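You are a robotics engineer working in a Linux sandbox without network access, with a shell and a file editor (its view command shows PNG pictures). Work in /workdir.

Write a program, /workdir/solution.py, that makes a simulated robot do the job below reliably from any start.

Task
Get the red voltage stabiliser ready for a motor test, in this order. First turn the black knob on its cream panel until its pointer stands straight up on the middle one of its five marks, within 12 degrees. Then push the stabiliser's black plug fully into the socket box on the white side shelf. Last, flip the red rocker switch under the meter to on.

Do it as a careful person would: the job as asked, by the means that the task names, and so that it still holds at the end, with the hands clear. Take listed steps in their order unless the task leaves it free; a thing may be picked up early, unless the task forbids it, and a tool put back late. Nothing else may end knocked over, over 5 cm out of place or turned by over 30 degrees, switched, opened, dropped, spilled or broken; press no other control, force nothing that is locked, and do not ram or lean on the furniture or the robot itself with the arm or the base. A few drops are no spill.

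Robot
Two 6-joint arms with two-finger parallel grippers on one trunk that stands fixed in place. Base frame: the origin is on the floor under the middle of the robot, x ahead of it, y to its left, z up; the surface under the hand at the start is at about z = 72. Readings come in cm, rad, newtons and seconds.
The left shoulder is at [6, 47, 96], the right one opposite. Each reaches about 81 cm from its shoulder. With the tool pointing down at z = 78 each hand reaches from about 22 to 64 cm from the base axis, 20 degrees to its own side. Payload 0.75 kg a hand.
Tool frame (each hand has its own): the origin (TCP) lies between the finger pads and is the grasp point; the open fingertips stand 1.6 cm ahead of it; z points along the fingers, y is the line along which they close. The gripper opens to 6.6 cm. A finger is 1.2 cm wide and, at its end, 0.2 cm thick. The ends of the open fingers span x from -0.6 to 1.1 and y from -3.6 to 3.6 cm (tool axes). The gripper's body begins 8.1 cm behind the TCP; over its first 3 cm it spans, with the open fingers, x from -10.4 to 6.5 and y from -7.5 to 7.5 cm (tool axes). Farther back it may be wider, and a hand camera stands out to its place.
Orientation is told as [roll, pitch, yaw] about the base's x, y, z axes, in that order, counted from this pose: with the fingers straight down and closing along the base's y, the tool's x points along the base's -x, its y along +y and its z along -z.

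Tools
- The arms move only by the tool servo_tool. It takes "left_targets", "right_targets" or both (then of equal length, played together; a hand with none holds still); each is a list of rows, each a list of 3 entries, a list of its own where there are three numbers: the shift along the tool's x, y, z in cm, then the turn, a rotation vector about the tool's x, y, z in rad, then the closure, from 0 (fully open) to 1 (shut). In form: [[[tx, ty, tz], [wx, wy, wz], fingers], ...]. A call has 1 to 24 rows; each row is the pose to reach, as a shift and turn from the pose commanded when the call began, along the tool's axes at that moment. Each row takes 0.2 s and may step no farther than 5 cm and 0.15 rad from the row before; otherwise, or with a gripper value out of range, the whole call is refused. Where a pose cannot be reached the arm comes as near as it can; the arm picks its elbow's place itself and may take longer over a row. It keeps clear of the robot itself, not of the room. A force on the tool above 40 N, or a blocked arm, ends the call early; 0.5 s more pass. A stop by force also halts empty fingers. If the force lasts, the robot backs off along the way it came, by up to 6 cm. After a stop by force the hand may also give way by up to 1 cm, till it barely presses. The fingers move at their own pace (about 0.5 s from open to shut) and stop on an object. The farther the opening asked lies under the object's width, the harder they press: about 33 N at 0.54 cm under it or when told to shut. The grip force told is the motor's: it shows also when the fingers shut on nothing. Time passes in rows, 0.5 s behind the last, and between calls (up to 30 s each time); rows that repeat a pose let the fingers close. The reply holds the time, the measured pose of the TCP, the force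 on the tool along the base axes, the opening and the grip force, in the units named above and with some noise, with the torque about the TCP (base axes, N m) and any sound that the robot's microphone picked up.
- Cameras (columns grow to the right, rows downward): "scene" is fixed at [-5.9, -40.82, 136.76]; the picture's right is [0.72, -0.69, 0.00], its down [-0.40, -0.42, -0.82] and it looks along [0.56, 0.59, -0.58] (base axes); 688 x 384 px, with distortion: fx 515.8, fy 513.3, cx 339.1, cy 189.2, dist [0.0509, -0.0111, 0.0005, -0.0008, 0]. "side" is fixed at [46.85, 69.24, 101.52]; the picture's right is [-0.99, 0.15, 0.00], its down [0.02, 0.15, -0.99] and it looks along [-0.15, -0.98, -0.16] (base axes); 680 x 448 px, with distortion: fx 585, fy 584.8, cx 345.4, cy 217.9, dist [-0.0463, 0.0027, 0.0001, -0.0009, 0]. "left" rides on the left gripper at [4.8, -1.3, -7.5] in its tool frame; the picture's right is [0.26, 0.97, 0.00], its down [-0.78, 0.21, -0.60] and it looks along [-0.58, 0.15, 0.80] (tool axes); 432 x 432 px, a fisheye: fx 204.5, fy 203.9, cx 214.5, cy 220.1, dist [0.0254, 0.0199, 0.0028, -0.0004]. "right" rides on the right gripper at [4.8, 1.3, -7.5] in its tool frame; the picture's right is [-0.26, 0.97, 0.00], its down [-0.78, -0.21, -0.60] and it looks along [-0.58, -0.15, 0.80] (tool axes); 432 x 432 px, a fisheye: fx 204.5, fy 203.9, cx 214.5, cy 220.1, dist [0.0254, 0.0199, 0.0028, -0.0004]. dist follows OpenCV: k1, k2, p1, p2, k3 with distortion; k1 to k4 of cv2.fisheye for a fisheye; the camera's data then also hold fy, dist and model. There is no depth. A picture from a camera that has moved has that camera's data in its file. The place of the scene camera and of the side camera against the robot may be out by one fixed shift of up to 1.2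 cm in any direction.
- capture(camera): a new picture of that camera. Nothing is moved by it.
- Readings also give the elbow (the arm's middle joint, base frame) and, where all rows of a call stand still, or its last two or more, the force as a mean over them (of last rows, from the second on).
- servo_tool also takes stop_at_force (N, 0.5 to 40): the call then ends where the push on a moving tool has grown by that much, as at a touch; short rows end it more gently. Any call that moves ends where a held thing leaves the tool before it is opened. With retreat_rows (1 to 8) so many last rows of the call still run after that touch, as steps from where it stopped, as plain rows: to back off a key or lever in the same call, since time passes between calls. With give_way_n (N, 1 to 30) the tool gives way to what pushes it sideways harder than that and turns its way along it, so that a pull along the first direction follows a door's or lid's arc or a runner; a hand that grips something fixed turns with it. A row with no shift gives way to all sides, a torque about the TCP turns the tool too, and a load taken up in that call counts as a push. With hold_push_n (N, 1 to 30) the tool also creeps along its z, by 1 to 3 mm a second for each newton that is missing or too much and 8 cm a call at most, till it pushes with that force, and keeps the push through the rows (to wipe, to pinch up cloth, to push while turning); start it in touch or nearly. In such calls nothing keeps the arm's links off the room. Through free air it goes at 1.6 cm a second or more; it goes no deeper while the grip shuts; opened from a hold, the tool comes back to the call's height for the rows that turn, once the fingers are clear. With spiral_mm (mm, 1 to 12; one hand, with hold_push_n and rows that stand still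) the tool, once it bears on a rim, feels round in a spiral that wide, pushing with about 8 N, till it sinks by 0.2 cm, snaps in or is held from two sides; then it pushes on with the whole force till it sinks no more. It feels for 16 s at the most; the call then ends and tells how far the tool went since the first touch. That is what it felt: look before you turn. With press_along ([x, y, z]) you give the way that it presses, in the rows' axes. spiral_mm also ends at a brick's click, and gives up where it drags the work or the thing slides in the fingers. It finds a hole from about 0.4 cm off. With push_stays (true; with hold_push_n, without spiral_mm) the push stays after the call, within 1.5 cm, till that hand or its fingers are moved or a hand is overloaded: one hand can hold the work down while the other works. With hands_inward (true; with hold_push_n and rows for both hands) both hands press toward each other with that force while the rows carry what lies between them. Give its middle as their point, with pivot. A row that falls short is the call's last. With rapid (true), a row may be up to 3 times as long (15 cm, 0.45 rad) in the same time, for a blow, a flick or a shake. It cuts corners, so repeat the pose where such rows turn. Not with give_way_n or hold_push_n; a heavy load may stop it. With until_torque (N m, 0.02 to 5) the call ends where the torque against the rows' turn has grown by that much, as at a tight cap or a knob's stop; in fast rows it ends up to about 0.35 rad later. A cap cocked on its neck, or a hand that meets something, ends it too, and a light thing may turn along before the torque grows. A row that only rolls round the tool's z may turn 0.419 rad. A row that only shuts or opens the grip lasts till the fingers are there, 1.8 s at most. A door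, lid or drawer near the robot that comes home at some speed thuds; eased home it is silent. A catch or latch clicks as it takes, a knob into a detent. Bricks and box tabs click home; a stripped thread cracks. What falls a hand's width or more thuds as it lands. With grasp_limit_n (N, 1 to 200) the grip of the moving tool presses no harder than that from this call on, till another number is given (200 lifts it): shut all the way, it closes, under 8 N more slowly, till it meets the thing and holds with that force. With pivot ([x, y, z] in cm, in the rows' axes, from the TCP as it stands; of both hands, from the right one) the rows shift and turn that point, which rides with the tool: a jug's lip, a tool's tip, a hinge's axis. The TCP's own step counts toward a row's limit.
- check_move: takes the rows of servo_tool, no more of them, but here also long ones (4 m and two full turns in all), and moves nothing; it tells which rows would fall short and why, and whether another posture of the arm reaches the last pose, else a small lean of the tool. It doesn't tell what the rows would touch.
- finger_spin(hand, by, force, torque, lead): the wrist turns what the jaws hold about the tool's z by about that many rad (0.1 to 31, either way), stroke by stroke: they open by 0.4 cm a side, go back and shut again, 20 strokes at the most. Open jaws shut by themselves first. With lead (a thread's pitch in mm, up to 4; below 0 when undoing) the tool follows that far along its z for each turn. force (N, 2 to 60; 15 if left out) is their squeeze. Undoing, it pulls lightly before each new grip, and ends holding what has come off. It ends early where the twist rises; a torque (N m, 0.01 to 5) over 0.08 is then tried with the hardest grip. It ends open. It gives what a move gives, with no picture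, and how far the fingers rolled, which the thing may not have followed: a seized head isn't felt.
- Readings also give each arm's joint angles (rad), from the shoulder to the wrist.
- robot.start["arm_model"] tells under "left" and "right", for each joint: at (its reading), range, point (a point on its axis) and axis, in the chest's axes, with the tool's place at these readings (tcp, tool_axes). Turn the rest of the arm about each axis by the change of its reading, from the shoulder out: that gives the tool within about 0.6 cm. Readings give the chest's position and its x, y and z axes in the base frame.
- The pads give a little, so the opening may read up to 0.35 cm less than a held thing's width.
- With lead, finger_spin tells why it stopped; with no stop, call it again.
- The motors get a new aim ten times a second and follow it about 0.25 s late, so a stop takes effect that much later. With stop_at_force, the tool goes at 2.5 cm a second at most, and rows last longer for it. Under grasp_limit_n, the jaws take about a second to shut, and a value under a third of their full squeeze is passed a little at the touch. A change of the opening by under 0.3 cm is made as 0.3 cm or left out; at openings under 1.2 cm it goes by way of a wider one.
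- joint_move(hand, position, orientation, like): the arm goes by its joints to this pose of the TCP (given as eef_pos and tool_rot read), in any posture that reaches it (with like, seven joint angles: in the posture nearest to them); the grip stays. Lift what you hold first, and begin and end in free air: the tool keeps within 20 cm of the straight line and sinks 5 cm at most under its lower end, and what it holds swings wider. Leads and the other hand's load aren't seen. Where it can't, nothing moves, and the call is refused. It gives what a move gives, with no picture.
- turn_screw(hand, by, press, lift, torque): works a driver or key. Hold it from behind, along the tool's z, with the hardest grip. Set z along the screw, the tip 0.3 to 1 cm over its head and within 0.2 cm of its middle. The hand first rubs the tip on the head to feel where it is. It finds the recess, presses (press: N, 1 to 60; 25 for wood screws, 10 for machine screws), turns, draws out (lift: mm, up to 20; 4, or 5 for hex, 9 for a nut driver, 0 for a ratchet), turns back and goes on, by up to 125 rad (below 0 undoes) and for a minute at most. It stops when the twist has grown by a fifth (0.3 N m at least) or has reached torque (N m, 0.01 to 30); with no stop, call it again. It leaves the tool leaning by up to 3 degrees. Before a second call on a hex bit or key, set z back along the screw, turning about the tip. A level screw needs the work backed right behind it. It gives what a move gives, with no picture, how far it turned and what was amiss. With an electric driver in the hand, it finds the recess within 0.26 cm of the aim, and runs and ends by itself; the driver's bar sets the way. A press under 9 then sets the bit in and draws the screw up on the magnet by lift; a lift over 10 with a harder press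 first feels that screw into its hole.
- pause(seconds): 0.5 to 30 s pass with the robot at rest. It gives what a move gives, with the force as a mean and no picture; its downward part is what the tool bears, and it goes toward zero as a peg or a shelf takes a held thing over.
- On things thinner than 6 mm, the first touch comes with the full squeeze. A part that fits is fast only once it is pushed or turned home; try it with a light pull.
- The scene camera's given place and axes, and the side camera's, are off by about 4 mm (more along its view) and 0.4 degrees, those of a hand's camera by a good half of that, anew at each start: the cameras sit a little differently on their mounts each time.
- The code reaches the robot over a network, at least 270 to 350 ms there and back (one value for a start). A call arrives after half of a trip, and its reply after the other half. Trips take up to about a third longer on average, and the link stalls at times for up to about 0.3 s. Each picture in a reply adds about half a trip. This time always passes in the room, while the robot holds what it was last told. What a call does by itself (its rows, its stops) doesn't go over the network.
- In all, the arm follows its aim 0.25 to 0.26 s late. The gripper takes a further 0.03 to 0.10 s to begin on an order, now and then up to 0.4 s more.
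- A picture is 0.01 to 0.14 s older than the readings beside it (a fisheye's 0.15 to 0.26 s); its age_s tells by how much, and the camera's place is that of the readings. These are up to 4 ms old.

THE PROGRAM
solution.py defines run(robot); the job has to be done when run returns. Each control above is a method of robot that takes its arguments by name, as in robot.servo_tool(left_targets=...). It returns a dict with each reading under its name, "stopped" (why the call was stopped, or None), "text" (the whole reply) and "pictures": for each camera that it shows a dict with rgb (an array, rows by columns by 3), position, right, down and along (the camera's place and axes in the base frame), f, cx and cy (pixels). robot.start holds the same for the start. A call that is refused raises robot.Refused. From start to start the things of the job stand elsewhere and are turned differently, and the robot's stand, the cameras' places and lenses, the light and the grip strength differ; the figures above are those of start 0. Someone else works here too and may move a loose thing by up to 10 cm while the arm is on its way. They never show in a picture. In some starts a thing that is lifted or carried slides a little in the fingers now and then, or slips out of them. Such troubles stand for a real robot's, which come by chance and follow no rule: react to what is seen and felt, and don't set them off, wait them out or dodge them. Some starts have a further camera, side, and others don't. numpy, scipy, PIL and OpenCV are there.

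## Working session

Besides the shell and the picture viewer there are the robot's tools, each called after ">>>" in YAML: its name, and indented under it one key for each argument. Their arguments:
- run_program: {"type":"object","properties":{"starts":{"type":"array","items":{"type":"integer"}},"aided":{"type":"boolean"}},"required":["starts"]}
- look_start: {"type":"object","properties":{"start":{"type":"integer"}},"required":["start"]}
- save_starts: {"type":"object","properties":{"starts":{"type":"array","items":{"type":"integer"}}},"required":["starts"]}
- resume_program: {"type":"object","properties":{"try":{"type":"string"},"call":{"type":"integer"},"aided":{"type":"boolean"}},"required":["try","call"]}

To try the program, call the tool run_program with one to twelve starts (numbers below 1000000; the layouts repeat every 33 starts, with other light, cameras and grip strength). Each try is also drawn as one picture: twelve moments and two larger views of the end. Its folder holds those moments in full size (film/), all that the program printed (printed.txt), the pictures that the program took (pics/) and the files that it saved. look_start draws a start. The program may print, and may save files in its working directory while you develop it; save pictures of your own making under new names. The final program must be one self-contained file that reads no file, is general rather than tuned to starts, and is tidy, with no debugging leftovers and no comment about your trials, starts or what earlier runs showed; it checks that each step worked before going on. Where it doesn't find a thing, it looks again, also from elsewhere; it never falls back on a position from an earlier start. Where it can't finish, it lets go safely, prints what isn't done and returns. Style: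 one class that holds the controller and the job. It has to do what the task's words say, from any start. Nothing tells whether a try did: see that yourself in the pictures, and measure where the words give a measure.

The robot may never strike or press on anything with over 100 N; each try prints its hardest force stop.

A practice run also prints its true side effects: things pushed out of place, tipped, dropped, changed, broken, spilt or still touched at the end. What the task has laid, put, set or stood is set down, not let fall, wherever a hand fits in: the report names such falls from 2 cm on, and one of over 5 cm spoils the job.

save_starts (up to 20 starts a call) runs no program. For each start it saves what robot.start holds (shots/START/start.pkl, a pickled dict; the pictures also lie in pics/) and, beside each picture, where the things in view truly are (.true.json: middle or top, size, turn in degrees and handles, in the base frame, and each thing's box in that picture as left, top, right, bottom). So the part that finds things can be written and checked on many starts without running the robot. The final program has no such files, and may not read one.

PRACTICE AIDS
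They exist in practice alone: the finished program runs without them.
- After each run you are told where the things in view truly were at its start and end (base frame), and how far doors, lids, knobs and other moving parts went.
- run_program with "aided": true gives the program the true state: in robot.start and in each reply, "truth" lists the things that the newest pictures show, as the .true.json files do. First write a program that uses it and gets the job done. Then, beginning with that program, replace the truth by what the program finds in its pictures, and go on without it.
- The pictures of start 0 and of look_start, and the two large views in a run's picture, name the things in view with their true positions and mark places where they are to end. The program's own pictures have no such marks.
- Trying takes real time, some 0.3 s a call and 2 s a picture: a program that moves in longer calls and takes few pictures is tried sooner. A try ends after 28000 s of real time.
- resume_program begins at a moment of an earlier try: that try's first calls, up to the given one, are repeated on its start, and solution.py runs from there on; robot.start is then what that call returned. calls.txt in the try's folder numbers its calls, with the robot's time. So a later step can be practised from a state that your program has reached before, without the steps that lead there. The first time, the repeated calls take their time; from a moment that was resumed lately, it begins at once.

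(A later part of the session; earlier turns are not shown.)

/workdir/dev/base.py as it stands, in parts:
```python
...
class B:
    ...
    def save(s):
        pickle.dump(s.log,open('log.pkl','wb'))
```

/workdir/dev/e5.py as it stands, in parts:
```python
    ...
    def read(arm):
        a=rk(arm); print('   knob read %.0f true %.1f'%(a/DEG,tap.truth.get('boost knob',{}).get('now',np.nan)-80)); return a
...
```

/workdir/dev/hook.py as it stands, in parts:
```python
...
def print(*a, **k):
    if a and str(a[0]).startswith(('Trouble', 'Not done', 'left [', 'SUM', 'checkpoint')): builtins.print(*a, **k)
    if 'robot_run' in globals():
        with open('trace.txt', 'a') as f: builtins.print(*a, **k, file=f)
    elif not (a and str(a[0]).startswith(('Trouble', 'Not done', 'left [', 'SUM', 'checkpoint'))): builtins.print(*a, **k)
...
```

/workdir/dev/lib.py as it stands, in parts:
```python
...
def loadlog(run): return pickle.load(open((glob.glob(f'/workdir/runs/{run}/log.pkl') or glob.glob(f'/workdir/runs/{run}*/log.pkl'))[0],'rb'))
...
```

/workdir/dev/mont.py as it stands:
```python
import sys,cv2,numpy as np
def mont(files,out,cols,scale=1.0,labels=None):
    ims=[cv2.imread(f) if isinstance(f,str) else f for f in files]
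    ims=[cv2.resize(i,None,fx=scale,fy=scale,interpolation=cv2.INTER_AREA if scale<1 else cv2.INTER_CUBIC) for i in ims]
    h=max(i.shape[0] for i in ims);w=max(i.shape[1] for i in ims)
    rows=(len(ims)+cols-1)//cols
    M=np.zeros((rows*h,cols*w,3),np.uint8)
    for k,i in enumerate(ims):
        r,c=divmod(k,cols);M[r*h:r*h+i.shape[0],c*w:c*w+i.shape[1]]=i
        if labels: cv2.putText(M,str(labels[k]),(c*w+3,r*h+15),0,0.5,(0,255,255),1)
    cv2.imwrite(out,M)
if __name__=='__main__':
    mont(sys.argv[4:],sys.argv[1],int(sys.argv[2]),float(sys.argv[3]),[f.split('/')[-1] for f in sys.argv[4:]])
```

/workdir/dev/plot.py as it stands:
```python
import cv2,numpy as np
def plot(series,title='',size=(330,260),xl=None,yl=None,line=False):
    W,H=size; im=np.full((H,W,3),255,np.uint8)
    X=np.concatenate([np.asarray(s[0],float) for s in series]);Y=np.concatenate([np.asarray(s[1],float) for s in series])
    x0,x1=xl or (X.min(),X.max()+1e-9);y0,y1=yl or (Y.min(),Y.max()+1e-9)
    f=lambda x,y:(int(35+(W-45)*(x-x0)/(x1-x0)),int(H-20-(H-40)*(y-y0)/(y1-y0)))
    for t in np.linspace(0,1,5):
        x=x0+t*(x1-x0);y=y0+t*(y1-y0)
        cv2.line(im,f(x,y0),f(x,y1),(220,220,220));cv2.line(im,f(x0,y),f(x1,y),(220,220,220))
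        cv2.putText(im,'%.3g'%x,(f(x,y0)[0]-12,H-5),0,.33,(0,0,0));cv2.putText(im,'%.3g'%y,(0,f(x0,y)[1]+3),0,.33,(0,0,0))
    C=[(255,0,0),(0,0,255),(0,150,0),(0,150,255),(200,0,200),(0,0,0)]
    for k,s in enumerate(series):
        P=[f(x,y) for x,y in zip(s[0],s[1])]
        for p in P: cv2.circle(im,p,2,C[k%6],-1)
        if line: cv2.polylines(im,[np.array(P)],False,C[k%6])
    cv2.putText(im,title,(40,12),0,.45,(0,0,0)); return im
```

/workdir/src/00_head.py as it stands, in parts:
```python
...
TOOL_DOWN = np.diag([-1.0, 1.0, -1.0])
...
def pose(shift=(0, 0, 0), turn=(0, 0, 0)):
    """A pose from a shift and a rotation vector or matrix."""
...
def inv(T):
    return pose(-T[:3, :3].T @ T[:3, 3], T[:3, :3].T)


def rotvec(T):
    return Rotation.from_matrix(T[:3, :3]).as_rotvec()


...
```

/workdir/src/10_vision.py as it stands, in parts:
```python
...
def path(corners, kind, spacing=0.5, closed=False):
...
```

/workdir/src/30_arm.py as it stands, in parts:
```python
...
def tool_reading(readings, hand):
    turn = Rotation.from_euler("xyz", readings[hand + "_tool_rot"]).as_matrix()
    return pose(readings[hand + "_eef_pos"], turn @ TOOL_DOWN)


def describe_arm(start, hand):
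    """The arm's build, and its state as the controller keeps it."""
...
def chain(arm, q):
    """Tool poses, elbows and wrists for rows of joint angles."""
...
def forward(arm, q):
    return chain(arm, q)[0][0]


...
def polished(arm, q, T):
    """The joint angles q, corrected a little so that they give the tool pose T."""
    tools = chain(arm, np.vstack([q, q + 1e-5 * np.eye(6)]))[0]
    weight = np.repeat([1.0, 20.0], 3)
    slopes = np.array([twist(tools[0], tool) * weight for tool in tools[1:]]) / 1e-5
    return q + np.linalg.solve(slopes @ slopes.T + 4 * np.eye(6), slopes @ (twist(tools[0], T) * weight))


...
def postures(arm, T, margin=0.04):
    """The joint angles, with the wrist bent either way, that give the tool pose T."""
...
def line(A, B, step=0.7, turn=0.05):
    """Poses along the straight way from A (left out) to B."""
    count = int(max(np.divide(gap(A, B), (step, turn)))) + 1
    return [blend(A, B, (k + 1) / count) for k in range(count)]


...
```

```bash
cd /workdir && cat > dev/k4.py <<'E'
exec(open('dev/lib.py').read())
def jac(arm,q):
    T=chain(arm,np.vstack([q,q+1e-5*np.eye(6)]))[0]
    return np.array([np.r_[(U[:3,3]-T[0,:3,3])/100,rotvec(U@inv(T[0]))] for U in T[1:]]).T/1e-5
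rows=[]
for d in sorted(glob.glob('runs/029_*')+glob.glob('runs/030_*')+glob.glob('runs/023_*')):
    L=loadlog(os.path.basename(d)); arm=describe_arm(L[0]['rep'],'left'); aim=arm.aim; R=[]
    for l in L:
        if l.get('call')=='joint_move' and l['kw']['hand']=='left':
            aim=pose(l['kw']['position'],Rotation.from_euler('xyz',l['kw']['orientation']).as_matrix()@TOOL_DOWN)
        if l.get('call')=='servo_tool' and 'left_targets' in l['kw']:
            r=l['rep']; row=l['kw']['left_targets'][-1]; aim=aim@pose(row[0],row[1])
            if r['stopped'] or 'out of reach' in r['text']: aim=tool_reading(r,'left'); continue
            q=polished(arm,np.delete(r['left_joint angles'],2)*arm.sign,tool_reading(r,'left'))
            if abs(q[4])<0.25: continue
            o=[p for p in postures(arm,aim,-1) if np.abs(p-q).max()<0.3]
            if not o: continue
            tau=-jac(arm,q).T@np.r_[r['left_contact_force'],r['left_ft_torque']]
            R.append(np.r_[o[0]-q,tau,np.linalg.norm((forward(arm,q)[:3,3]-arm.shoulder)[:2])])
    R=np.array(R); rows.append(R)
    print(d[5:],len(R),' '.join('%5.1f(%+.1f)'%tuple(np.polyfit(R[:,j],R[:,6+j],1)) for j in range(6)))
R=np.vstack(rows); np.save('dev/k4.npy',R)
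for j in range(6):
    p=np.polyfit(R[:,j],R[:,6+j],1); res=R[:,6+j]-np.polyval(p,R[:,j]); print(j,p,'res',res.std(),'tau pct',np.percentile(R[:,6+j],[2,10,50,90,98]),'lead',1000*np.percentile(R[:,j],[2,10,50,90,98]))
E
python dev/k4.py
```

```text
023_start42 70 115.5(+0.1)  96.3(+1.3) 311.6(+0.6)   6.0(+0.0)  41.3(-0.4)   0.7(+0.0)
023_start43 21  60.8(+0.1)  47.5(-0.2) 329.2(-0.9)   4.4(+0.0) 107.5(-0.4)   0.9(-0.0)
023_start44 16  44.1(+0.4)  46.9(+0.7) 385.6(+0.3)   2.2(-0.0)  38.3(+0.7)   0.1(+0.0)
023_start45 16 157.7(-0.1)  62.9(-0.3) 379.0(+0.4)   4.3(+0.1)  37.6(-0.6)  -0.0(+0.0)
023_start47 18  52.3(-0.3)  50.2(-0.3) 294.8(-1.2)   2.6(+0.2) -171.9(-1.6)  -1.1(+0.0)
023_start49 65 236.9(-0.3) 103.5(+0.4) 291.3(-0.4)  -2.8(+0.1)  60.8(-0.5)   1.6(+0.0)
023_start51 19 109.9(+0.1)  84.1(+0.2) 409.4(-0.7)  -2.6(+0.0)  79.5(-0.3)   0.2(-0.0)
023_start52 41 -68.2(+0.2)  97.0(+1.5) 253.5(+1.0)  13.3(+0.0)  91.5(-0.4)  -1.3(+0.0)
023_start53 15  43.4(-0.2)  48.3(-0.7) 232.6(-0.8)  12.8(+0.1)  94.6(-1.1)   1.6(+0.0)
023_start54 44 103.2(+0.2)  91.3(+0.2) 247.1(+0.2)   3.3(-0.0)  99.8(-0.1)   1.3(-0.0)
029_start88 49 -26.9(+0.0) 124.8(+2.6) 280.9(+1.9)  -0.0(+0.1)  96.3(-0.0)   1.0(-0.0)
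029_start90 32  31.8(-0.0) 102.9(+0.7) 299.2(-0.9)  -3.2(+0.1)  17.3(-0.3)   1.4(+0.0)
029_start91 18  34.1(-0.4)  93.5(-0.4)  77.6(-0.3) -10.3(+0.1) 173.1(-0.5)   1.7(+0.0)
029_start92 23 -11.4(+0.0)  69.4(-0.2) 307.4(+0.3)   1.9(+0.0)  64.2(-0.2)  -0.5(+0.0)
029_start93 31  29.4(-0.1)  78.5(+0.5) 181.4(-0.4) -13.5(+0.2)  78.3(-0.4)   0.0(+0.0)
029_start94 28  44.2(-0.1)  84.8(+0.7) 200.3(+0.3)   0.6(+0.1)  -7.6(-0.5)   0.0(+0.0)
029_start96 58  80.8(+0.0) 118.6(+1.5) 134.3(-0.2)  -0.5(+0.0)  89.5(+0.1)  -0.8(-0.0)
029_start97 26  15.8(-0.2)  85.9(+0.8) 247.4(+0.4)  -2.9(+0.1) 139.6(+0.4)  -0.8(+0.0)
029_start98 53 -11.8(-0.0) 116.2(+2.4) 275.9(+1.5)   4.2(+0.1) 104.3(-0.1)  -1.8(-0.0)
030_start100 19  29.3(-0.1)  43.7(-0.1) 360.5(+0.4)   1.0(+0.0) -12.5(-0.4)   3.9(+0.0)
030_start101 40 -134.6(-0.2) 113.8(+0.1) 309.3(-0.7)  -6.5(+0.0) 184.9(+0.2)  -1.7(+0.0)
030_start102 85  23.9(-0.1) 159.6(-0.3) 126.9(+0.2)  -3.3(+0.0)  87.7(-0.1)   1.1(+0.0)
030_start105 42 -23.1(-0.0) 111.5(+2.1) 268.0(+1.4)   1.2(+0.1)  62.8(-0.0)   0.1(+0.0)
030_start114 55   3.9(+0.0) 116.1(+2.4) 296.3(+1.8)  -1.7(+0.1) 119.6(-0.1)   0.9(-0.0)
030_start116 120  81.9(-0.2)  65.9(+0.7) 424.5(+1.4)  13.9(+0.1) 140.6(+0.1)   0.4(-0.0)
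030_start122 27 -19.3(-0.4)  91.6(+1.0) 137.5(-0.1)  -6.3(+0.1)  68.3(-0.1)   0.7(+0.0)
030_start128 28  90.6(+0.1)  68.1(+0.6) 271.4(-0.0)  -1.7(+0.1)  97.0(-0.3)  -0.4(+0.0)
030_start129 41  36.5(+0.0) 102.5(+1.0) 220.3(-0.0)  -1.3(+0.0) 156.7(+0.3)   0.6(-0.0)
030_start131 191 135.7(+0.0)  86.7(+1.0) 218.3(+0.7)  -0.4(+0.1) 122.8(-0.6)   2.4(-0.0)
0 [68.88  0.  ] res 0.9865255127466831 tau pct [-2.31 -1.32  0.08  1.32  2.13] lead [-9.05 -3.95  0.24  4.65  8.97]
1 [89.78  0.85] res 1.9228963383617454 tau pct [-5.26 -3.25  0.31  3.42  6.84] lead [-52.67 -36.98  -4.25  16.39  27.97]
2 [223.12   0.32] res 2.511545870467306 tau pct [-5.56 -4.62 -0.92  3.93  4.57] lead [-21.4  -14.91  -3.57   7.19  12.9 ]
3 [0.19 0.08] res 0.29322952034485616 tau pct [-0.5  -0.23  0.04  0.46  0.76] lead [-20.08 -11.35   1.47  16.34  27.58]
4 [77.79 -0.23] res 1.9067306301022222 tau pct [-3.9  -2.83 -0.42  2.26  3.15] lead [-15.14 -10.21  -2.09   5.96  12.76]
5 [0.66 0.  ] res 0.07098036473882603 tau pct [-0.12 -0.09  0.01  0.09  0.13] lead [-24.82 -14.82  -1.07  11.26  20.66]
```

```bash
cd /workdir && cat >> dev/k4.py <<'E'
D=np.vstack([np.diff(R,axis=0) for R in rows]); M=np.vstack([R[1:] for R in rows]); ok=(np.abs(D[:,12])<0.6)&(M[:,12]>55)
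print(ok.sum())
for j in range(6):
    p=np.polyfit(D[ok,j],D[ok,6+j],1); res=D[ok,6+j]-np.polyval(p,D[ok,j]); print(j,p,'res',res.std(),'of',D[ok,6+j].std(), 'inverse',1/np.polyfit(D[ok,6+j],D[ok,j],1)[0])
ims=[]
for j in (0,1,2,4):
    im=np.full((400,400,3),255,np.uint8)
    for x,y in zip(M[ok,j],M[ok,6+j]): cv2.circle(im,(int(200+x*3300),int(200-y*18)),2,(0,0,200),-1)
    cv2.line(im,(200,0),(200,400),0); cv2.line(im,(0,200),(400,200),0); ims.append(im)
mont(ims,'dev/m.png',4)
E
python dev/k4.py | tail -7
```

```text
543
0 [118.17   0.  ] res 1.1416515319497174 of 1.1970045106656486 inverse 1307.929209303906
1 [128.71   0.22] res 2.0371861642192117 of 3.6435390065868782 inverse 187.24736716892536
2 [345.99   0.14] res 2.18406238789778 of 3.685767015969653 inverse 533.215988975763
3 [-0.47  0.  ] res 0.23947474462725696 of 0.2395423992665583 inverse -840.7419625839359
4 [27.75  0.31] res 2.1045110244239007 of 2.111178451949847 inverse 4400.259612114307
5 [ 1.72 -0.  ] res 0.0968230484602921 of 0.0992066562671341 inverse 36.19911417216124
```

View /workdir/dev/m.png

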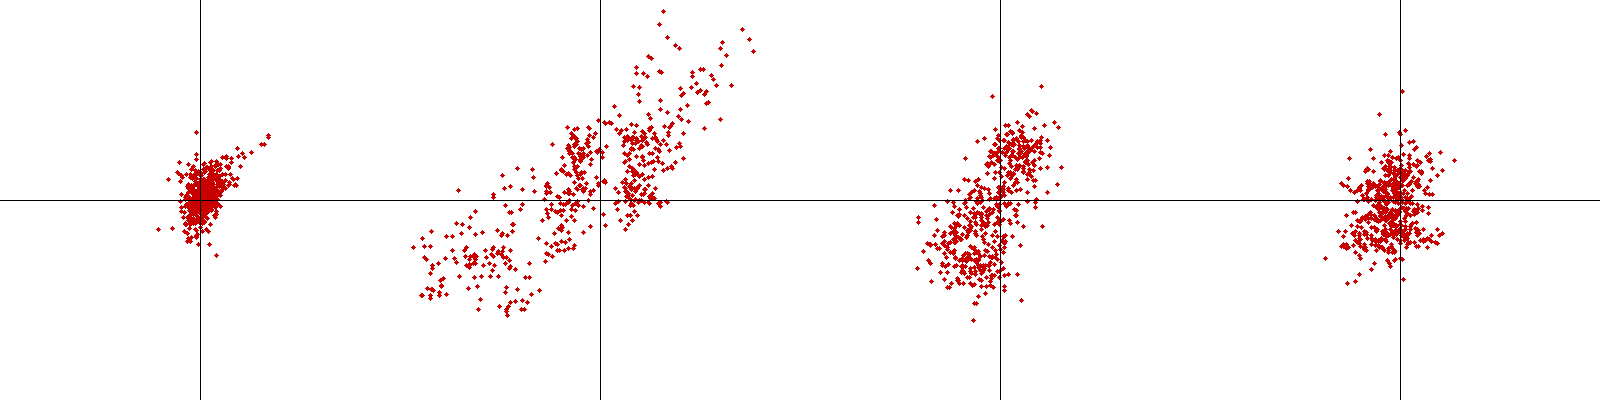

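```bash
cd /workdir; ls; ls src dev; wc -l src/*; cat dev/build.sh
```

```text
dev
pics
runs
shots
solution.py
src
start0
dev:
a10.py
a11.py
a12.py
a13.py
a14.py
a15.py
a16.py
a17.py
a18.py
a2.py
a3.py
a4.py
a5.py
a6.py
a7.py
a8.py
a9.py
b1.py
b2.py
b3.py
base.py
build.sh
c1.py
c10.py
c11.py
c12.py
c13.py
c2.py
c3.py
c4.py
c5.py
c6.py
c7.py
c8.py
c9.py
calib.py
cam.py
core0.py
e1.py
e10.py
e11.py
e2.py
e3.py
e4.py
e5.py
e6.py
e7.py
e8.py
e9.py
ed.py
f1.py
f2.py
f3.pkl
f3.py
f4.py
f5.py
g1.py
hook.py
k1.npz
k1.py
k2.pkl
k2.py
k3.pkl
k3.py
k4.npy
k4.py
kin.py
lib.py
m.png
m2.png
mont.py
n1.py
p1.py
p2.py
p3.py
p4.py
pan.pkl
plot.py
r1.py
r2.py
resume.sh
s1.py
s2.py
s3.py
s4.py
s5.py
summ.py
t1.py
t2.py
t3.py
tr.py
w.py
w2.py
w3.py
w4.py
w4a.py

src:
00_head.py
10_vision.py
20_shapes.py
30_arm.py
40_control.py
50_look.py
60_knob.py
65_find.py
70_plug.py
80_switch.py
90_run.py
   68 src/00_head.py
  214 src/10_vision.py
  255 src/20_shapes.py
  141 src/30_arm.py
  269 src/40_control.py
  175 src/50_look.py
   37 src/60_knob.py
   67 src/65_find.py
  224 src/70_plug.py
   45 src/80_switch.py
   48 src/90_run.py
 1543 total
#!/bin/bash
cd /workdir; if [ -n "$1" ]; then cat src/*.py dev/hook.py dev/$1.py > solution.py; else cat src/*.py > solution.py; fi; python -c "import solution"; rm -rf __pycache__
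```

```bash
cd /workdir; cat src/00_head* src/10_vision* src/20_shapes*
```

```text
"""Set the stabiliser's knob, plug the stabiliser in and switch it on.

Lengths are in cm and angles in rad. A pose is a 4 x 4 matrix; world poses are in the base frame.
"""
import itertools
import re
from types import SimpleNamespace

import cv2
import numpy as np
from scipy.optimize import least_squares, nnls
from scipy.spatial.transform import Rotation

UP = np.array([0.0, 0.0, 1.0])
HANDS = ("left", "right")
TOOL_DOWN = np.diag([-1.0, 1.0, -1.0])
DEG = np.pi / 180
WIDE, SHUT = 6.6, 0.0


def unit(v):
    v = np.asarray(v, float)
    return v / np.maximum(np.linalg.norm(v, axis=-1, keepdims=True), 1e-12)


def pose(shift=(0, 0, 0), turn=(0, 0, 0)):
    """A pose from a shift and a rotation vector or matrix."""
    turn = np.asarray(turn, float)
    T = np.eye(4)
    T[:3, :3] = turn if turn.ndim == 2 else cv2.Rodrigues(turn)[0]
    T[:3, 3] = shift
    return T


def inv(T):
    return pose(-T[:3, :3].T @ T[:3, 3], T[:3, :3].T)


def rotvec(T):
    return Rotation.from_matrix(T[:3, :3]).as_rotvec()


def apply(T, points):
    return np.asarray(points, float) @ T[:3, :3].T + T[:3, 3]


def facing(place, z, x):
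    """The pose at `place` with this z axis and its x axis as near to `x` as can be."""
    z = unit(z)
    x = unit(np.asarray(x, float) - z * np.dot(x, z))
    return pose(place, np.column_stack([x, np.cross(z, x), z]))


def blend(A, B, t):
    step = inv(A) @ B
    return A @ pose(t * step[:3, 3], t * rotvec(step))


def gap(A, B):
    """Distance and angle between two poses."""
    return np.linalg.norm(A[:3, 3] - B[:3, 3]), np.linalg.norm(rotvec(inv(A) @ B))


def box_distance(points, T, low, high):
    local = apply(inv(T), points)
    out = np.maximum(np.asarray(low) - local, local - np.asarray(high))
    return np.linalg.norm(np.maximum(out, 0), axis=-1) + np.minimum(out.max(-1), 0)


# ---------------------------------------------------------------------------- pictures

def project(view, points):
    """Pixels of points that are given in the camera's axes."""
    pic = view.pic
    d = pic.get("dist", np.zeros(5))
    x, y, z = np.moveaxis(points, -1, 0)
    if pic.get("model") == "fisheye":
        r = np.maximum(np.hypot(x, y), 1e-9)
        t = np.arctan2(r, z)
        s = t * t
        k = t * (1 + s * (d[0] + s * (d[1] + s * (d[2] + s * d[3])))) / r
        u, v = x * k, y * k
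    else:
        x, y = x / np.maximum(z, 1e-3), y / np.maximum(z, 1e-3)
        s = np.minimum(x * x + y * y, 1.5)
        k = 1 + s * (d[0] + s * (d[1] + s * d[4]))
        u = x * k + 2 * d[2] * x * y + d[3] * (s + 2 * x * x)
        v = y * k + d[2] * (s + 2 * y * y) + 2 * d[3] * x * y
    pixels = np.stack([pic["f"] * u + pic["cx"], pic.get("fy", pic["f"]) * v + pic["cy"]], -1)
    return np.clip(pixels, -3000, 3000)


def sight(view, pixels):
    """World directions of pixels."""
    pic = view.pic
    flat = (np.reshape(pixels, (-1, 2)) - (pic["cx"], pic["cy"])) / (pic["f"], pic.get("fy", pic["f"]))
    r = np.maximum(np.linalg.norm(flat, axis=1, keepdims=True), 1e-9)
    t = np.linspace(0, 1.5 if pic.get("model") == "fisheye" else 0.85, 200)
    radius = project(view, np.column_stack([np.sin(t), 0 * t, np.cos(t)]))[:, 0] - pic["cx"]
    t = np.interp(r, radius / pic["f"], t)
    return np.hstack([flat / r * np.sin(t), np.cos(t)]) @ view.place[:3, :3].T


def on_level(view, pixels, height):
    """World points at this height that the pixels show (far away for rays that miss it)."""
    rays, eye = sight(view, pixels), view.place[:3, 3]
    return eye + rays * ((height - eye[2]) / np.minimum(rays[:, 2:], -1e-3))


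def sample(image, pixels):
    flat = np.asarray(pixels, np.float32).reshape(-1, pixels.shape[-2], 2)
    values = cv2.remap(image, flat, None, cv2.INTER_LINEAR, borderMode=cv2.BORDER_CONSTANT)
    return values.reshape(pixels.shape[:-1] + image.shape[2:])


def make_view(pic, place):
    """A picture with its camera's pose, prepared for finding edges."""
    rgb = np.asarray(pic["rgb"], np.float32)
    view = SimpleNamespace(pic=pic, place=place, rgb=rgb, maps=None)
    view.light = cv2.GaussianBlur(np.sqrt(rgb @ np.float32([0.2, 0.6, 0.2]) + 4), (0, 0), 0.7)
    soft = cv2.GaussianBlur(rgb, (0, 0), 1.3)
    view.tint = np.sqrt(soft[..., 0] + 4) - np.sqrt(soft[..., 2] + 4)
    view.free = np.zeros(rgb.shape[:2], np.float32)
    view.free[3:-3, 3:-3] = 1
    if pic.get("model") == "fisheye":
        rows, columns = np.indices(view.free.shape)
        view.free *= np.hypot(columns - pic["cx"], rows - pic["cy"]) < 1.1 * pic["f"]
    return view


def hide(view, corners):
    """Leave out what lies behind the polygon with these world corners."""
    t = np.linspace(0, 1, 9)[:, None]
    border = np.vstack([a + t * (b - a) for a, b in zip(corners, np.roll(corners, -1, 0))])
    cv2.fillPoly(view.free, [np.int32(np.round(project(view, apply(inv(view.place), border))))], 0)


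# An outline is an array of rows (point, tangent, kind). Seen in the picture, a STEP is brighter
# on the left of its tangent, an EDGE is a step either way and a LINE is thin and dark.
STEP, EDGE, LINE = 0, 1, 2


def path(corners, kind, spacing=0.5, closed=False):
    corners = np.asarray(corners, float)
    rows = []
    for a, b in zip(corners, np.roll(corners, -1, 0) if closed else corners[1:]):
        n = max(1, round(np.linalg.norm(b - a) / spacing))
        rows += [np.r_[a + (b - a) * (i + 0.5) / n, unit(b - a), kind] for i in range(n)]
    return np.array(rows)


def ring(x, y, z, radius, kind, count, bright_inside=False):
    t = np.arange(count) * 2 * np.pi / count
    c, s, one, way = np.cos(t), np.sin(t), np.ones(count), 1 if bright_inside else -1
    return np.column_stack([x + radius * c, y + radius * s, z * one,
                            -way * s, way * c, 0 * one, kind * one])


def frame(x, y, z, width, height, kind, spacing=0.5, bright_inside=False):
    turns = [(-1, -1), (1, -1), (1, 1), (-1, 1)][::1 if bright_inside else -1]
    return path([(x + a * width / 2, y + b * height / 2, z) for a, b in turns], kind, spacing, True)


def drawn(view, shape, T):
    """The outline of `shape` at the world pose T, with its pixels and their normals."""
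    seen = inv(view.place) @ T
    outline = shape(inv(seen)[:3, 3])
    points = apply(seen, outline[:, :3])
    pixels = project(view, points)
    along = unit(project(view, points + 0.01 * outline[:, 3:6] @ seen[:3, :3].T) - pixels)
    return outline, pixels, np.column_stack([along[:, 1], -along[:, 0]])


def edge_maps(view, pad):
    """How well each pixel answers to each kind of edge in each of 16 directions."""
    if view.maps is None:
        slopes = [[cv2.Sobel(image, cv2.CV_32F, dx, 1 - dx, scale=1 / 8) for dx in (1, 0)]
                  for image in (cv2.GaussianBlur(view.light, (0, 0), 0.7), 2 * view.tint)]
        total = sum(gx * gx + gy * gy for gx, gy in slopes) + 0.012
        maps = np.zeros((2, 16) + view.free.shape, np.float32)
        for k in range(16):
            c, s = np.cos(k * np.pi / 8), np.sin(k * np.pi / 8)
            light, tint = [np.float32(gx * c + gy * s) for gx, gy in slopes]
            either = ((light * light + tint * tint) / total) ** 2
            for kind, answer in ((STEP, either * (light > 0)), (EDGE, either)):
                answer = cv2.blur(cv2.dilate(answer, np.ones((3, 3))), (3, 3))
                maps[kind, k] = np.where(view.free > 0, answer, 0.15)
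        view.maps = np.pad(maps, ((0, 0), (0, 0), (pad, pad), (pad, pad)), constant_values=0.15)
    return view.maps


def search(view, shape, guesses, radius, keep=4, stride=2):
    """Slide each guess over the picture by up to `radius` pixels.

    Gives the best few as (score, guess, the pixel to which the guess's origin has slid).
    """
    pad = 128
    maps = edge_maps(view, pad)
    windows = np.lib.stride_tricks.sliding_window_view(maps, (2 * radius + 1,) * 2, (2, 3))
    found = []
    for T in guesses:
        outline, pixels, normals = drawn(view, shape, T)
        corner = np.clip(np.int32(np.round(pixels)) + pad - radius, 0,
                         np.array(windows.shape[3:1:-1]) - 1)
        way = np.int32(np.round(np.arctan2(normals[:, 1], normals[:, 0]) * 8 / np.pi)) % 16
        kind = np.minimum(np.int32(outline[:, 6]), EDGE)
        score = windows[kind, way, corner[:, 1], corner[:, 0], ::stride, ::stride].mean(0)
        row, column = np.unravel_index(score.argmax(), score.shape)
        origin = project(view, apply(inv(view.place), T[:3, 3]))
        found.append((score.max(), T, origin + np.array([column, row]) * stride - radius))
    return sorted(found, key=lambda item: -item[0])[:keep]


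def swung(view, T, pixel):
    """The pose T, turned about the camera until its origin shows at this pixel."""
    eye = view.place[:3, 3]
    old, new = unit(T[:3, 3] - eye), sight(view, pixel)[0]
    axis = np.cross(old, new)
    return pose(eye, unit(axis) * np.arctan2(np.linalg.norm(axis), old @ new)) @ pose(-eye) @ T


def nearest_edges(view, kinds, pixels, normals, reach):
    """For each outline point, the way along its normal to a fitting edge, and its strength."""
    steps = np.arange(-2 * reach - 4, 2 * reach + 5) / 2
    grid = pixels[:, None] + steps[:, None] * normals[:, None]
    side = 0.7 * normals[:, None, ::-1] * (1, -1)
    light, tint = [sum(sample(image, grid + k * side) for k in (-1, 0, 1)) / 3
                   for image in (view.light, view.tint)]
    rise, change = [image[:, 4:-2] - image[:, 2:-4] for image in (light, tint)]
    dip = 0.8 * (np.minimum(light[:, 6:], light[:, :-6]) - light[:, 3:-3])
    answer = np.choose(np.int32(kinds)[:, None], [rise, np.hypot(rise, 2 * change), dip])
    answer = np.maximum(answer, 0) * (sample(view.free, grid[:, 3:-3]) > 0.99)
    before, middle, after = answer[:, :-2], answer[:, 1:-1], answer[:, 2:]
    strength = middle ** 2 / (middle ** 2 + 0.012) * ((middle >= before) & (middle > after))
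    steps = steps[4:-4]
    best = (strength * middle ** 0.25 * np.exp(-0.7 * (steps / reach) ** 2)).argmax(1)
    a, b, c, strength = [v[np.arange(len(best)), best] for v in (before, middle, after, strength)]
    return steps[best] + np.clip(0.25 * (c - a) / np.maximum(2 * b - a - c, 1e-6), -0.3, 0.3), strength


def refine(view, shape, T, spread, prior=None, reaches=(5, 4, 3, 2, 2, 1.5)):
    """Fit the pose T to the picture's edges.

    `spread` tells how far it may stray from `prior`, in shifts and turns along the prior's axes.
    Gives the pose, the share of the visible outline that lies on edges and the share in view.
    """
    prior = T if prior is None else prior
    stiffness = np.diag(1 / np.square(spread))
    back = inv(view.place)
    for reach in reaches:
        outline, pixels, normals = drawn(view, shape, T)
        way, strength = nearest_edges(view, outline[:, 6], pixels, normals, reach)
        goal = pixels + way[:, None] * normals
        slopes = np.column_stack([
            ((project(view, apply(back @ T @ pose(d[:3], d[3:]), outline[:, :3])) - pixels)
             * normals).sum(1) for d in 1e-4 * np.eye(6)]) / 1e-4
        for _ in range(3):
            miss = ((goal - project(view, apply(back @ T, outline[:, :3]))) * normals).sum(1)
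            weight = 2 * strength / (1 + (miss / (0.35 * reach)) ** 2) ** 2
            off = inv(prior) @ T
            step = np.linalg.solve((slopes.T * weight) @ slopes + stiffness,
                                   (slopes.T * weight) @ miss - stiffness @ np.r_[off[:3, 3], rotvec(off)])
            T = T @ pose(step[:3], step[3:])
    free = sample(view.free, pixels) > 0.99
    return T, (strength * np.exp(-(miss / 1.0) ** 2))[free].sum() / max(free.sum(), 1), free.mean()


def locate(view, shape, guess, spread, radius, tries=60):
    """Find a shape near a guessed pose: gives the pose, its fit and the share of it in view."""
    random = np.random.default_rng(0)
    best = refine(view, shape, guess, spread)
    centre = guess
    for scale in (1, 0.5, 0.25):
        draws = scale * np.asarray(spread) * random.uniform(-1.3, 1.3, (tries, 6))
        origin = project(view, apply(inv(view.place), centre[:3, 3]))
        guesses = [swung(view, centre @ pose(d[:3], d[3:]), origin) for d in draws]
        for _, T, pixel in search(view, shape, guesses, max(4, int(radius * scale ** 2)), 4):
            fit = refine(view, shape, swung(view, T, pixel), spread, guess)
            best = max(best, fit, key=lambda f: f[1] * min(f[2] + 0.4, 1))
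        centre = best[0]
    return best



# ---------------------------------------------------------------------------- the things
# A shape gives its outline as seen from `eye`, both in the thing's own axes.
# Panel: origin on the bench under its middle, x to the viewer's right, y up, z out of it.
# Socket: origin between its holes, x along them, z up.
# Plug: origin in the middle of its body, x along its two pins, the cord toward -y, z up.

CASE = (-10.75, 0, -29.5), (10.75, 17.2, 0)
KNOB = np.array([4.25, 7.6, 0.0])
ROCKER = np.array([-7.37, 3.69, 0.0])
ROCKER_ON = np.array([0.0, 0.8, 0.0])
LAMP = np.array([-3.76, 3.99, 0.09])
PLUG_HALF = np.array([1.68, 1.22, 1.13])
PIN_X, PIN_END, SEATED = 1.06, 2.8, 1.3
FINGERTIP = np.array([-0.13, 0.0, 1.6])
BENCH, SHELF, SOCKET_TOP, LOOSE_HEIGHT = 72.0, 69.0, 73.4, 4.3
CARRY_HEIGHT = SOCKET_TOP + PIN_END + 1.5

# Boxes in the socket's axes: the pipe beside it; its plate, its box, the shelf and the bench.
BENCH_EDGE = -10.0
PIPE = (7.1, -0.8, -9), (9.1, 1.4, 150)
FURNITURE = [((-4.2, -4.2, -5), (4.2, 4.2, 0)), ((-4.8, -4.8, -5), (4.8, 4.8, -1)),
             ((-7.3, -30, -7), (7, 30, SHELF - SOCKET_TOP)),
             ((-150, -150, -7), (BENCH_EDGE, 30, BENCH - SOCKET_TOP))]


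def rod(eye, axis, centres, radii, stations, kind=EDGE):
    """The outline of the hull of round rods that run along one axis."""
    across = [(axis + 1) % 3, (axis + 2) % 3]
    way = np.asarray(centres, float) - eye[across]
    far, mean = np.linalg.norm(way, axis=1), way.mean(0)
    bearing = np.arctan2(mean[0] * way[:, 1] - mean[1] * way[:, 0], way @ mean)
    if np.ptp(bearing) > 2.4 or far.min() < 1.2 * np.max(radii):
        return np.zeros((0, 7))
    rows = np.zeros((2, len(stations), 7))
    for side, row in zip((-1, 1), rows):
        k = (side * bearing + np.max(radii) / far).argmax()
        t = np.arctan2(way[k, 1], way[k, 0]) + side * (np.pi / 2 + np.arcsin(np.mean(radii) / far[k]))
        row[:, axis], row[:, 6] = stations, kind
        row[:, across] = centres[k] + np.outer(radii, (np.cos(t), np.sin(t)))
        row[:, 3:6] = unit(row[-1, :3] - row[0, :3])
    return rows.reshape(-1, 7)


def raised(eye, outline, height):
    """The outline of a boss: as it is on the viewer's side, at this height on the other."""
    rows = outline.copy()
    outward = np.column_stack([-rows[:, 4], rows[:, 3]])
    rows[((eye[:2] - rows[:, :2]) * outward).sum(1) < 0, 2] = height
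    return rows


def panel_shape(eye):
    return np.vstack([
        raised(eye, frame(-5.26, 11.11, 0, 6.86, 5.69, STEP, 0.8), 0.41),
        frame(-5.26, 11.11, 0.39, 6.28, 5.11, STEP, 0.75, bright_inside=True),
        raised(eye, frame(*ROCKER, 1.42, 2.06, STEP, 0.65), 0.55),
        ring(*LAMP, 0.54, EDGE, 8),
        raised(eye, ring(*KNOB, 1.85, STEP, 24), 1.35),
        path([(-10.49, 2, 0), (-10.49, 16.93, 0), (10.43, 16.93, 0), (10.43, 1.5, 0)], EDGE, 1.3),
        path([(-8, 0.73, 0), (10, 0.73, 0)], STEP, 1.3)])


SOCKET_PLATE = frame(0, 0, 0, 8.39, 8.39, EDGE, 0.8)
SOCKET_FACE = np.vstack([ring(0, 0, 0, 2.47, LINE, 32)] + [ring(x, 0, 0, 0.2, STEP, 8) for x in (-PIN_X, PIN_X)])


def socket_shape(eye):
    return np.vstack([raised(eye, SOCKET_PLATE, -0.16), SOCKET_FACE])


def plug_shape(eye):
    body = []
    for axis, (count, radius) in enumerate(((9, 0.25), (6, 0.41), (6, 0.5))):
        b, c = np.roll(PLUG_HALF, -axis)[1:] - radius
        body.append(rod(eye, axis, [(b, c), (b, -c), (-b, c), (-b, -c)], radius,
                        np.linspace(-1, 1, count) * (PLUG_HALF[axis] - 0.45)))
    parts = np.vstack(
        [rod(eye, 1, [(0, 0)], np.linspace(0.6, 0.41, 6), np.linspace(-1.4, -3.1, 6))]
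        + [rod(eye, 2, [(x, 0)], 0.175, np.linspace(-1.4, -2.65, 5)) for x in (-PIN_X, PIN_X)]
        + [(x + d, 0.15 * np.sign(eye[1]), -PIN_END, 1, 0, 0, EDGE) for x in (-PIN_X, PIN_X) for d in (-0.04, 0.04)]
        + [(0.41 * np.sin(t), -3.22, 0.41 * np.cos(t), np.cos(t), 0, -np.sin(t), EDGE) for t in (-0.7, -0.25, 0.25, 0.7)])
    toward = parts[:, None, :3] + np.linspace(0, 5, 21)[:, None] * unit(eye - parts[:, :3])[:, None]
    return np.vstack(body + [parts[(np.abs(toward) - PLUG_HALF).max(2).min(1) > 0.05]])


def finger_shape(eye):
    """The open fingers, in the tool's axes."""
    lines = [[(0.86, 3.3, 1.6), (-0.13, 3.3, 1.6), (-2.53, 3.95, -5.22)],
             [(-1.71, 4.0, -5.58), (0.22, 3.49, -0.15), (1.05, 3.88, -4.3)],
             [(0.86, 3.3, 1.6), (1.85, 3.92, -3.79)], [(0.84, 3.55, 1.6), (1.91, 5.63, -3.6)],
             [(-1.71, 4.0, -5.58), (1.37, 4.04, -5.59)]]
    return np.vstack([path(np.multiply(line, (1, side, 1)), EDGE) for line in lines for side in (-1, 1)])


def finger_edges(opening):
    """Points along the fingers' edges, in the tool's axes."""
    lines = [((0.86, 0, 1.6), (1.85, 0.6, -3.8)), ((-0.13, 0, 1.6), (-2.5, 0.65, -5.2)),
             ((0.86, 0.25, 1.6), (1.9, 2.3, -3.6)), ((-0.13, 0.25, 1.6), (-1.9, 2.3, -3.6))]
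    points = np.vstack([np.linspace(a, b, 12) for a, b in lines]) + (0, opening / 2, 0)
    return np.vstack([points, points * (1, -1, 1)])


def hide_fingers(view, tool, opening):
    corners = np.array([(1.1, 0.3, 1.75), (1, -0.12, 1.75), (-0.3, -0.12, 1.75), (-2.8, 0.5, -5.2),
                        (-2.2, 0.5, -8), (2.9, 0.5, -8), (3.1, 2.4, -5.4), (2.1, 2.4, -3.6)])
    for side in (-1, 1):
        hide(view, apply(tool, (corners + (0, opening / 2, 0)) * (1, side, 1)))
    view.free[385:] = 0


def upright_panel(x, y, heading):
    out = np.array([np.cos(heading), np.sin(heading), 0])
    return facing((x, y, BENCH), out, np.cross(UP, out))


def find_case(views):
    """The panel's pose, roughly, from the red of the stabiliser's case in the pictures."""
    low, high = np.array(CASE)
    grid = (np.array(list(itertools.product(range(5), repeat=2))) + 0.5) / 5
    points, normals, areas = [], [], []
    for axis, end in ((0, 0), (0, 1), (1, 1), (2, 0), (2, 1)):
        points.append(low + np.insert(grid, axis, end, 1) * (high - low))
        normals.append(np.tile(np.eye(3)[axis] * (2 * end - 1), (len(grid), 1)))
        areas.append(np.full(len(grid), np.delete(high - low, axis).prod()))
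    points, normals, areas = np.vstack(points), np.vstack(normals), np.concatenate(areas)
    is_front = normals[:, 2] > 0
    reds = []
    for view in views:
        r, g, b = np.moveaxis(cv2.GaussianBlur(view.rgb, (0, 0), 1.5), -1, 0)
        red = (r - 2 * g + b) / (r + g + b + 30)
        red = np.clip((red - np.median(red[view.free > 0]) - 0.03) / 0.04, 0, 1) * (r > b)
        reds.append(cv2.GaussianBlur(np.float32(red - 0.25) * view.free, (0, 0), 2))

    def score(places):
        frames = np.array([upright_panel(x, y, heading) for x, y, heading in places])
        world = points @ frames[:, :3, :3].transpose(0, 2, 1) + frames[:, None, :3, 3]
        outward = normals @ frames[:, :3, :3].transpose(0, 2, 1)
        total = 0
        for view, red in zip(views, reds):
            eye = view.place[:3, 3]
            nearness = np.linalg.norm(eye - (50, 0, BENCH)) / np.linalg.norm(eye - world, axis=-1)
            shown = np.maximum((unit(eye - world) * outward).sum(-1), 0) * areas * nearness ** 2
            seen = sample(red, project(view, apply(inv(view.place), world)))
            total = total + (shown * np.where(is_front, -np.maximum(seen, 0), seen)).sum(1)
        return total

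    random = np.random.default_rng(0)
    places = np.array([(x, y, np.arctan2(-y, -x) + turn * DEG) for x in range(20, 80, 4)
                       for y in range(-60, 61, 4) for turn in (-20, 0, 20)])
    for scale in (1, 0.6, 0.35, 0.2):
        best = places[score(places).argmax()]
        places = np.vstack([best, best + scale * random.normal(size=(200, 3)) * (3, 3, 0.1)])
    return upright_panel(*best)


def scan(view, shape, stances, region, spread, keep=8):
    """Search a picture for a thing that rests in one of these stances (poses over the origin).

    `region` tells which world points come into question. Gives (fit, pose) pairs, best first.
    """
    height, (rows, columns) = stances[0][2, 3], view.free.shape
    tiles = np.array([(u, v) for v in range(24, rows, 48) for u in range(24, columns, 48)], float)
    found = []
    for pixel, point in zip(tiles, on_level(view, tiles, height)):
        u, v = np.int32(pixel)
        if region(point) and view.free[v - 24:v + 24, u - 24:u + 24].mean() > 0.25:
            found += search(view, shape, [pose(point - UP * height) @ T for T in stances], 24, 2)
    fits = []
    for _, T, pixel in sorted(found, key=lambda item: -item[0])[:2 * keep]:
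        T = pose(on_level(view, pixel, height)[0], T[:3, :3])
        T, fit, shown = refine(view, shape, T, spread, reaches=(3, 2, 2, 1.5, 1.5))
        fits.append((fit * min(shown + 0.2, 1), T))
    return sorted(fits, key=lambda item: -item[0])[:keep]


def agreed(findings, chance):
    """Rank the poses found in several pictures by how far their fits, together, beat chance."""
    ranked = []
    for fit, T in sorted(itertools.chain(*findings), key=lambda item: -item[0]):
        support = [max([other - chance for other, U in found if gap(T, U)[0] < 3.5] + [0]) for found in findings]
        ranked.append((sum(support) + 0.5 * fit, T))
    poses = []
    for _, T in sorted(ranked, key=lambda item: -item[0]):
        if all(gap(T, U)[0] > 3.5 for U in poses):
            poses.append(T)
    return poses


def pointer_angle(view, panel):
    """How far clockwise from straight up the knob points, or None where that doesn't show.

    The pointer is a white stroke on one half of a dark bar whose long edges may glint.
    """
    def ridge(across, width):
        return (1 - (across / width) ** 2 / 2) * np.exp(-(across / width) ** 2 / 4)

    face = np.array([(x, y, 2.15) for x, y in itertools.product(np.arange(-20, 21) * 0.08, repeat=2)
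                     if np.hypot(x, y) < 1.6])
    pixels = project(view, apply(inv(view.place) @ panel, KNOB + face))
    if sample(view.free, pixels).mean() < 0.9:
        return None
    seen = sample(view.light, pixels)
    seen = seen - np.median(seen)
    fits = []
    for angle, aside in itertools.product(np.arange(-110, 111, 2) * DEG, np.linspace(-0.12, 0.12, 5)):
        across, along, _ = apply(pose((aside, 0, 0), UP * angle), face).T
        parts = [ridge(across, 0.11) * np.clip((along - 0.4) / 0.3, 0, 1),
                 ridge(across - 0.29, 0.09), ridge(across + 0.29, 0.09)]
        weights, rest = nnls(np.column_stack(parts), seen)
        fits.append((seen @ seen - rest ** 2, angle, weights[0]))
    score, angle, white = max(fits)
    rival = max(other for other, turn, _ in fits if abs(turn - angle) > 25 * DEG)
    return angle if white > 1 and score > 1.3 * rival else None


def lamp_lit(view, panel):
    """Whether the pilot lamp outshines the panel round it, or None where it doesn't show."""
    seen = inv(view.place) @ panel
    lamp, beside = [project(view, apply(seen, ring(*LAMP, radius, EDGE, 16)[:, :3])) for radius in (0.25, 1.3)]
    if sample(view.free, lamp).min() < 1:
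        return None
    return np.median(sample(view.rgb, lamp)[:, 0]) > 0.95 * np.median(sample(view.rgb, beside)[:, 0])


def knob_grip(panel, pitch, roll):
    """The tool's pose on the knob: pitched down, then rolled anticlockwise about the knob's axis."""
    lean = facing((0, 0, 1.3), (0, -np.sin(pitch), -np.cos(pitch)), (0, -1, 0))
    return panel @ pose(KNOB, UP * roll) @ lean @ pose((-0.33, 0, -1))


def plug_grip(side, tilt):
    """The tool's pose in the plug's axes: across its body, leaning toward one side of its y."""
    return facing((0, 0, 0.4), (0, side * np.sin(tilt), -np.cos(tilt)), (0, -side, 0)) @ pose((-0.33, 0, -0.7))


def sleeve_grip(side, tilt, roll):
    """Like plug_grip, but on the cord's sleeve, for a plug whose body has no room beside it."""
    lean = facing((0, -2.2 if side > 0 else -2.9, 0), (0, side * np.sin(tilt), -np.cos(tilt)), (0, -side, 0))
    return pose(turn=(0, roll, 0)) @ lean @ pose((-0.36, 0, -1))


def hide_plug(view, plug):
    corners = np.array(list(itertools.product((-1, 1), repeat=3)))
    boxes = [((0, 0, 0), PLUG_HALF + 0.1), ((0, -3, 0), (0.6, 2, 0.6))]
    for middle, half in boxes + [((x, 0, -2), (0.27, 0.27, 1.05)) for x in (-PIN_X, PIN_X)]:
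        pixels = project(view, apply(inv(view.place) @ plug, middle + corners * half))
        cv2.fillConvexPoly(view.free, cv2.convexHull(np.int32(np.round(pixels))), 0)


def rocker_touch(panel, pitch, turn, height):
    """The tool's pose with its shut fingertips this far out from the rocker's upper half."""
    lean = facing((0, 0, 0), (0, -np.sin(pitch), -np.cos(pitch)), (0, -1, 0))
    return panel @ pose(ROCKER + ROCKER_ON + UP * height, (0, turn, 0)) @ lean @ pose(-FINGERTIP)
```

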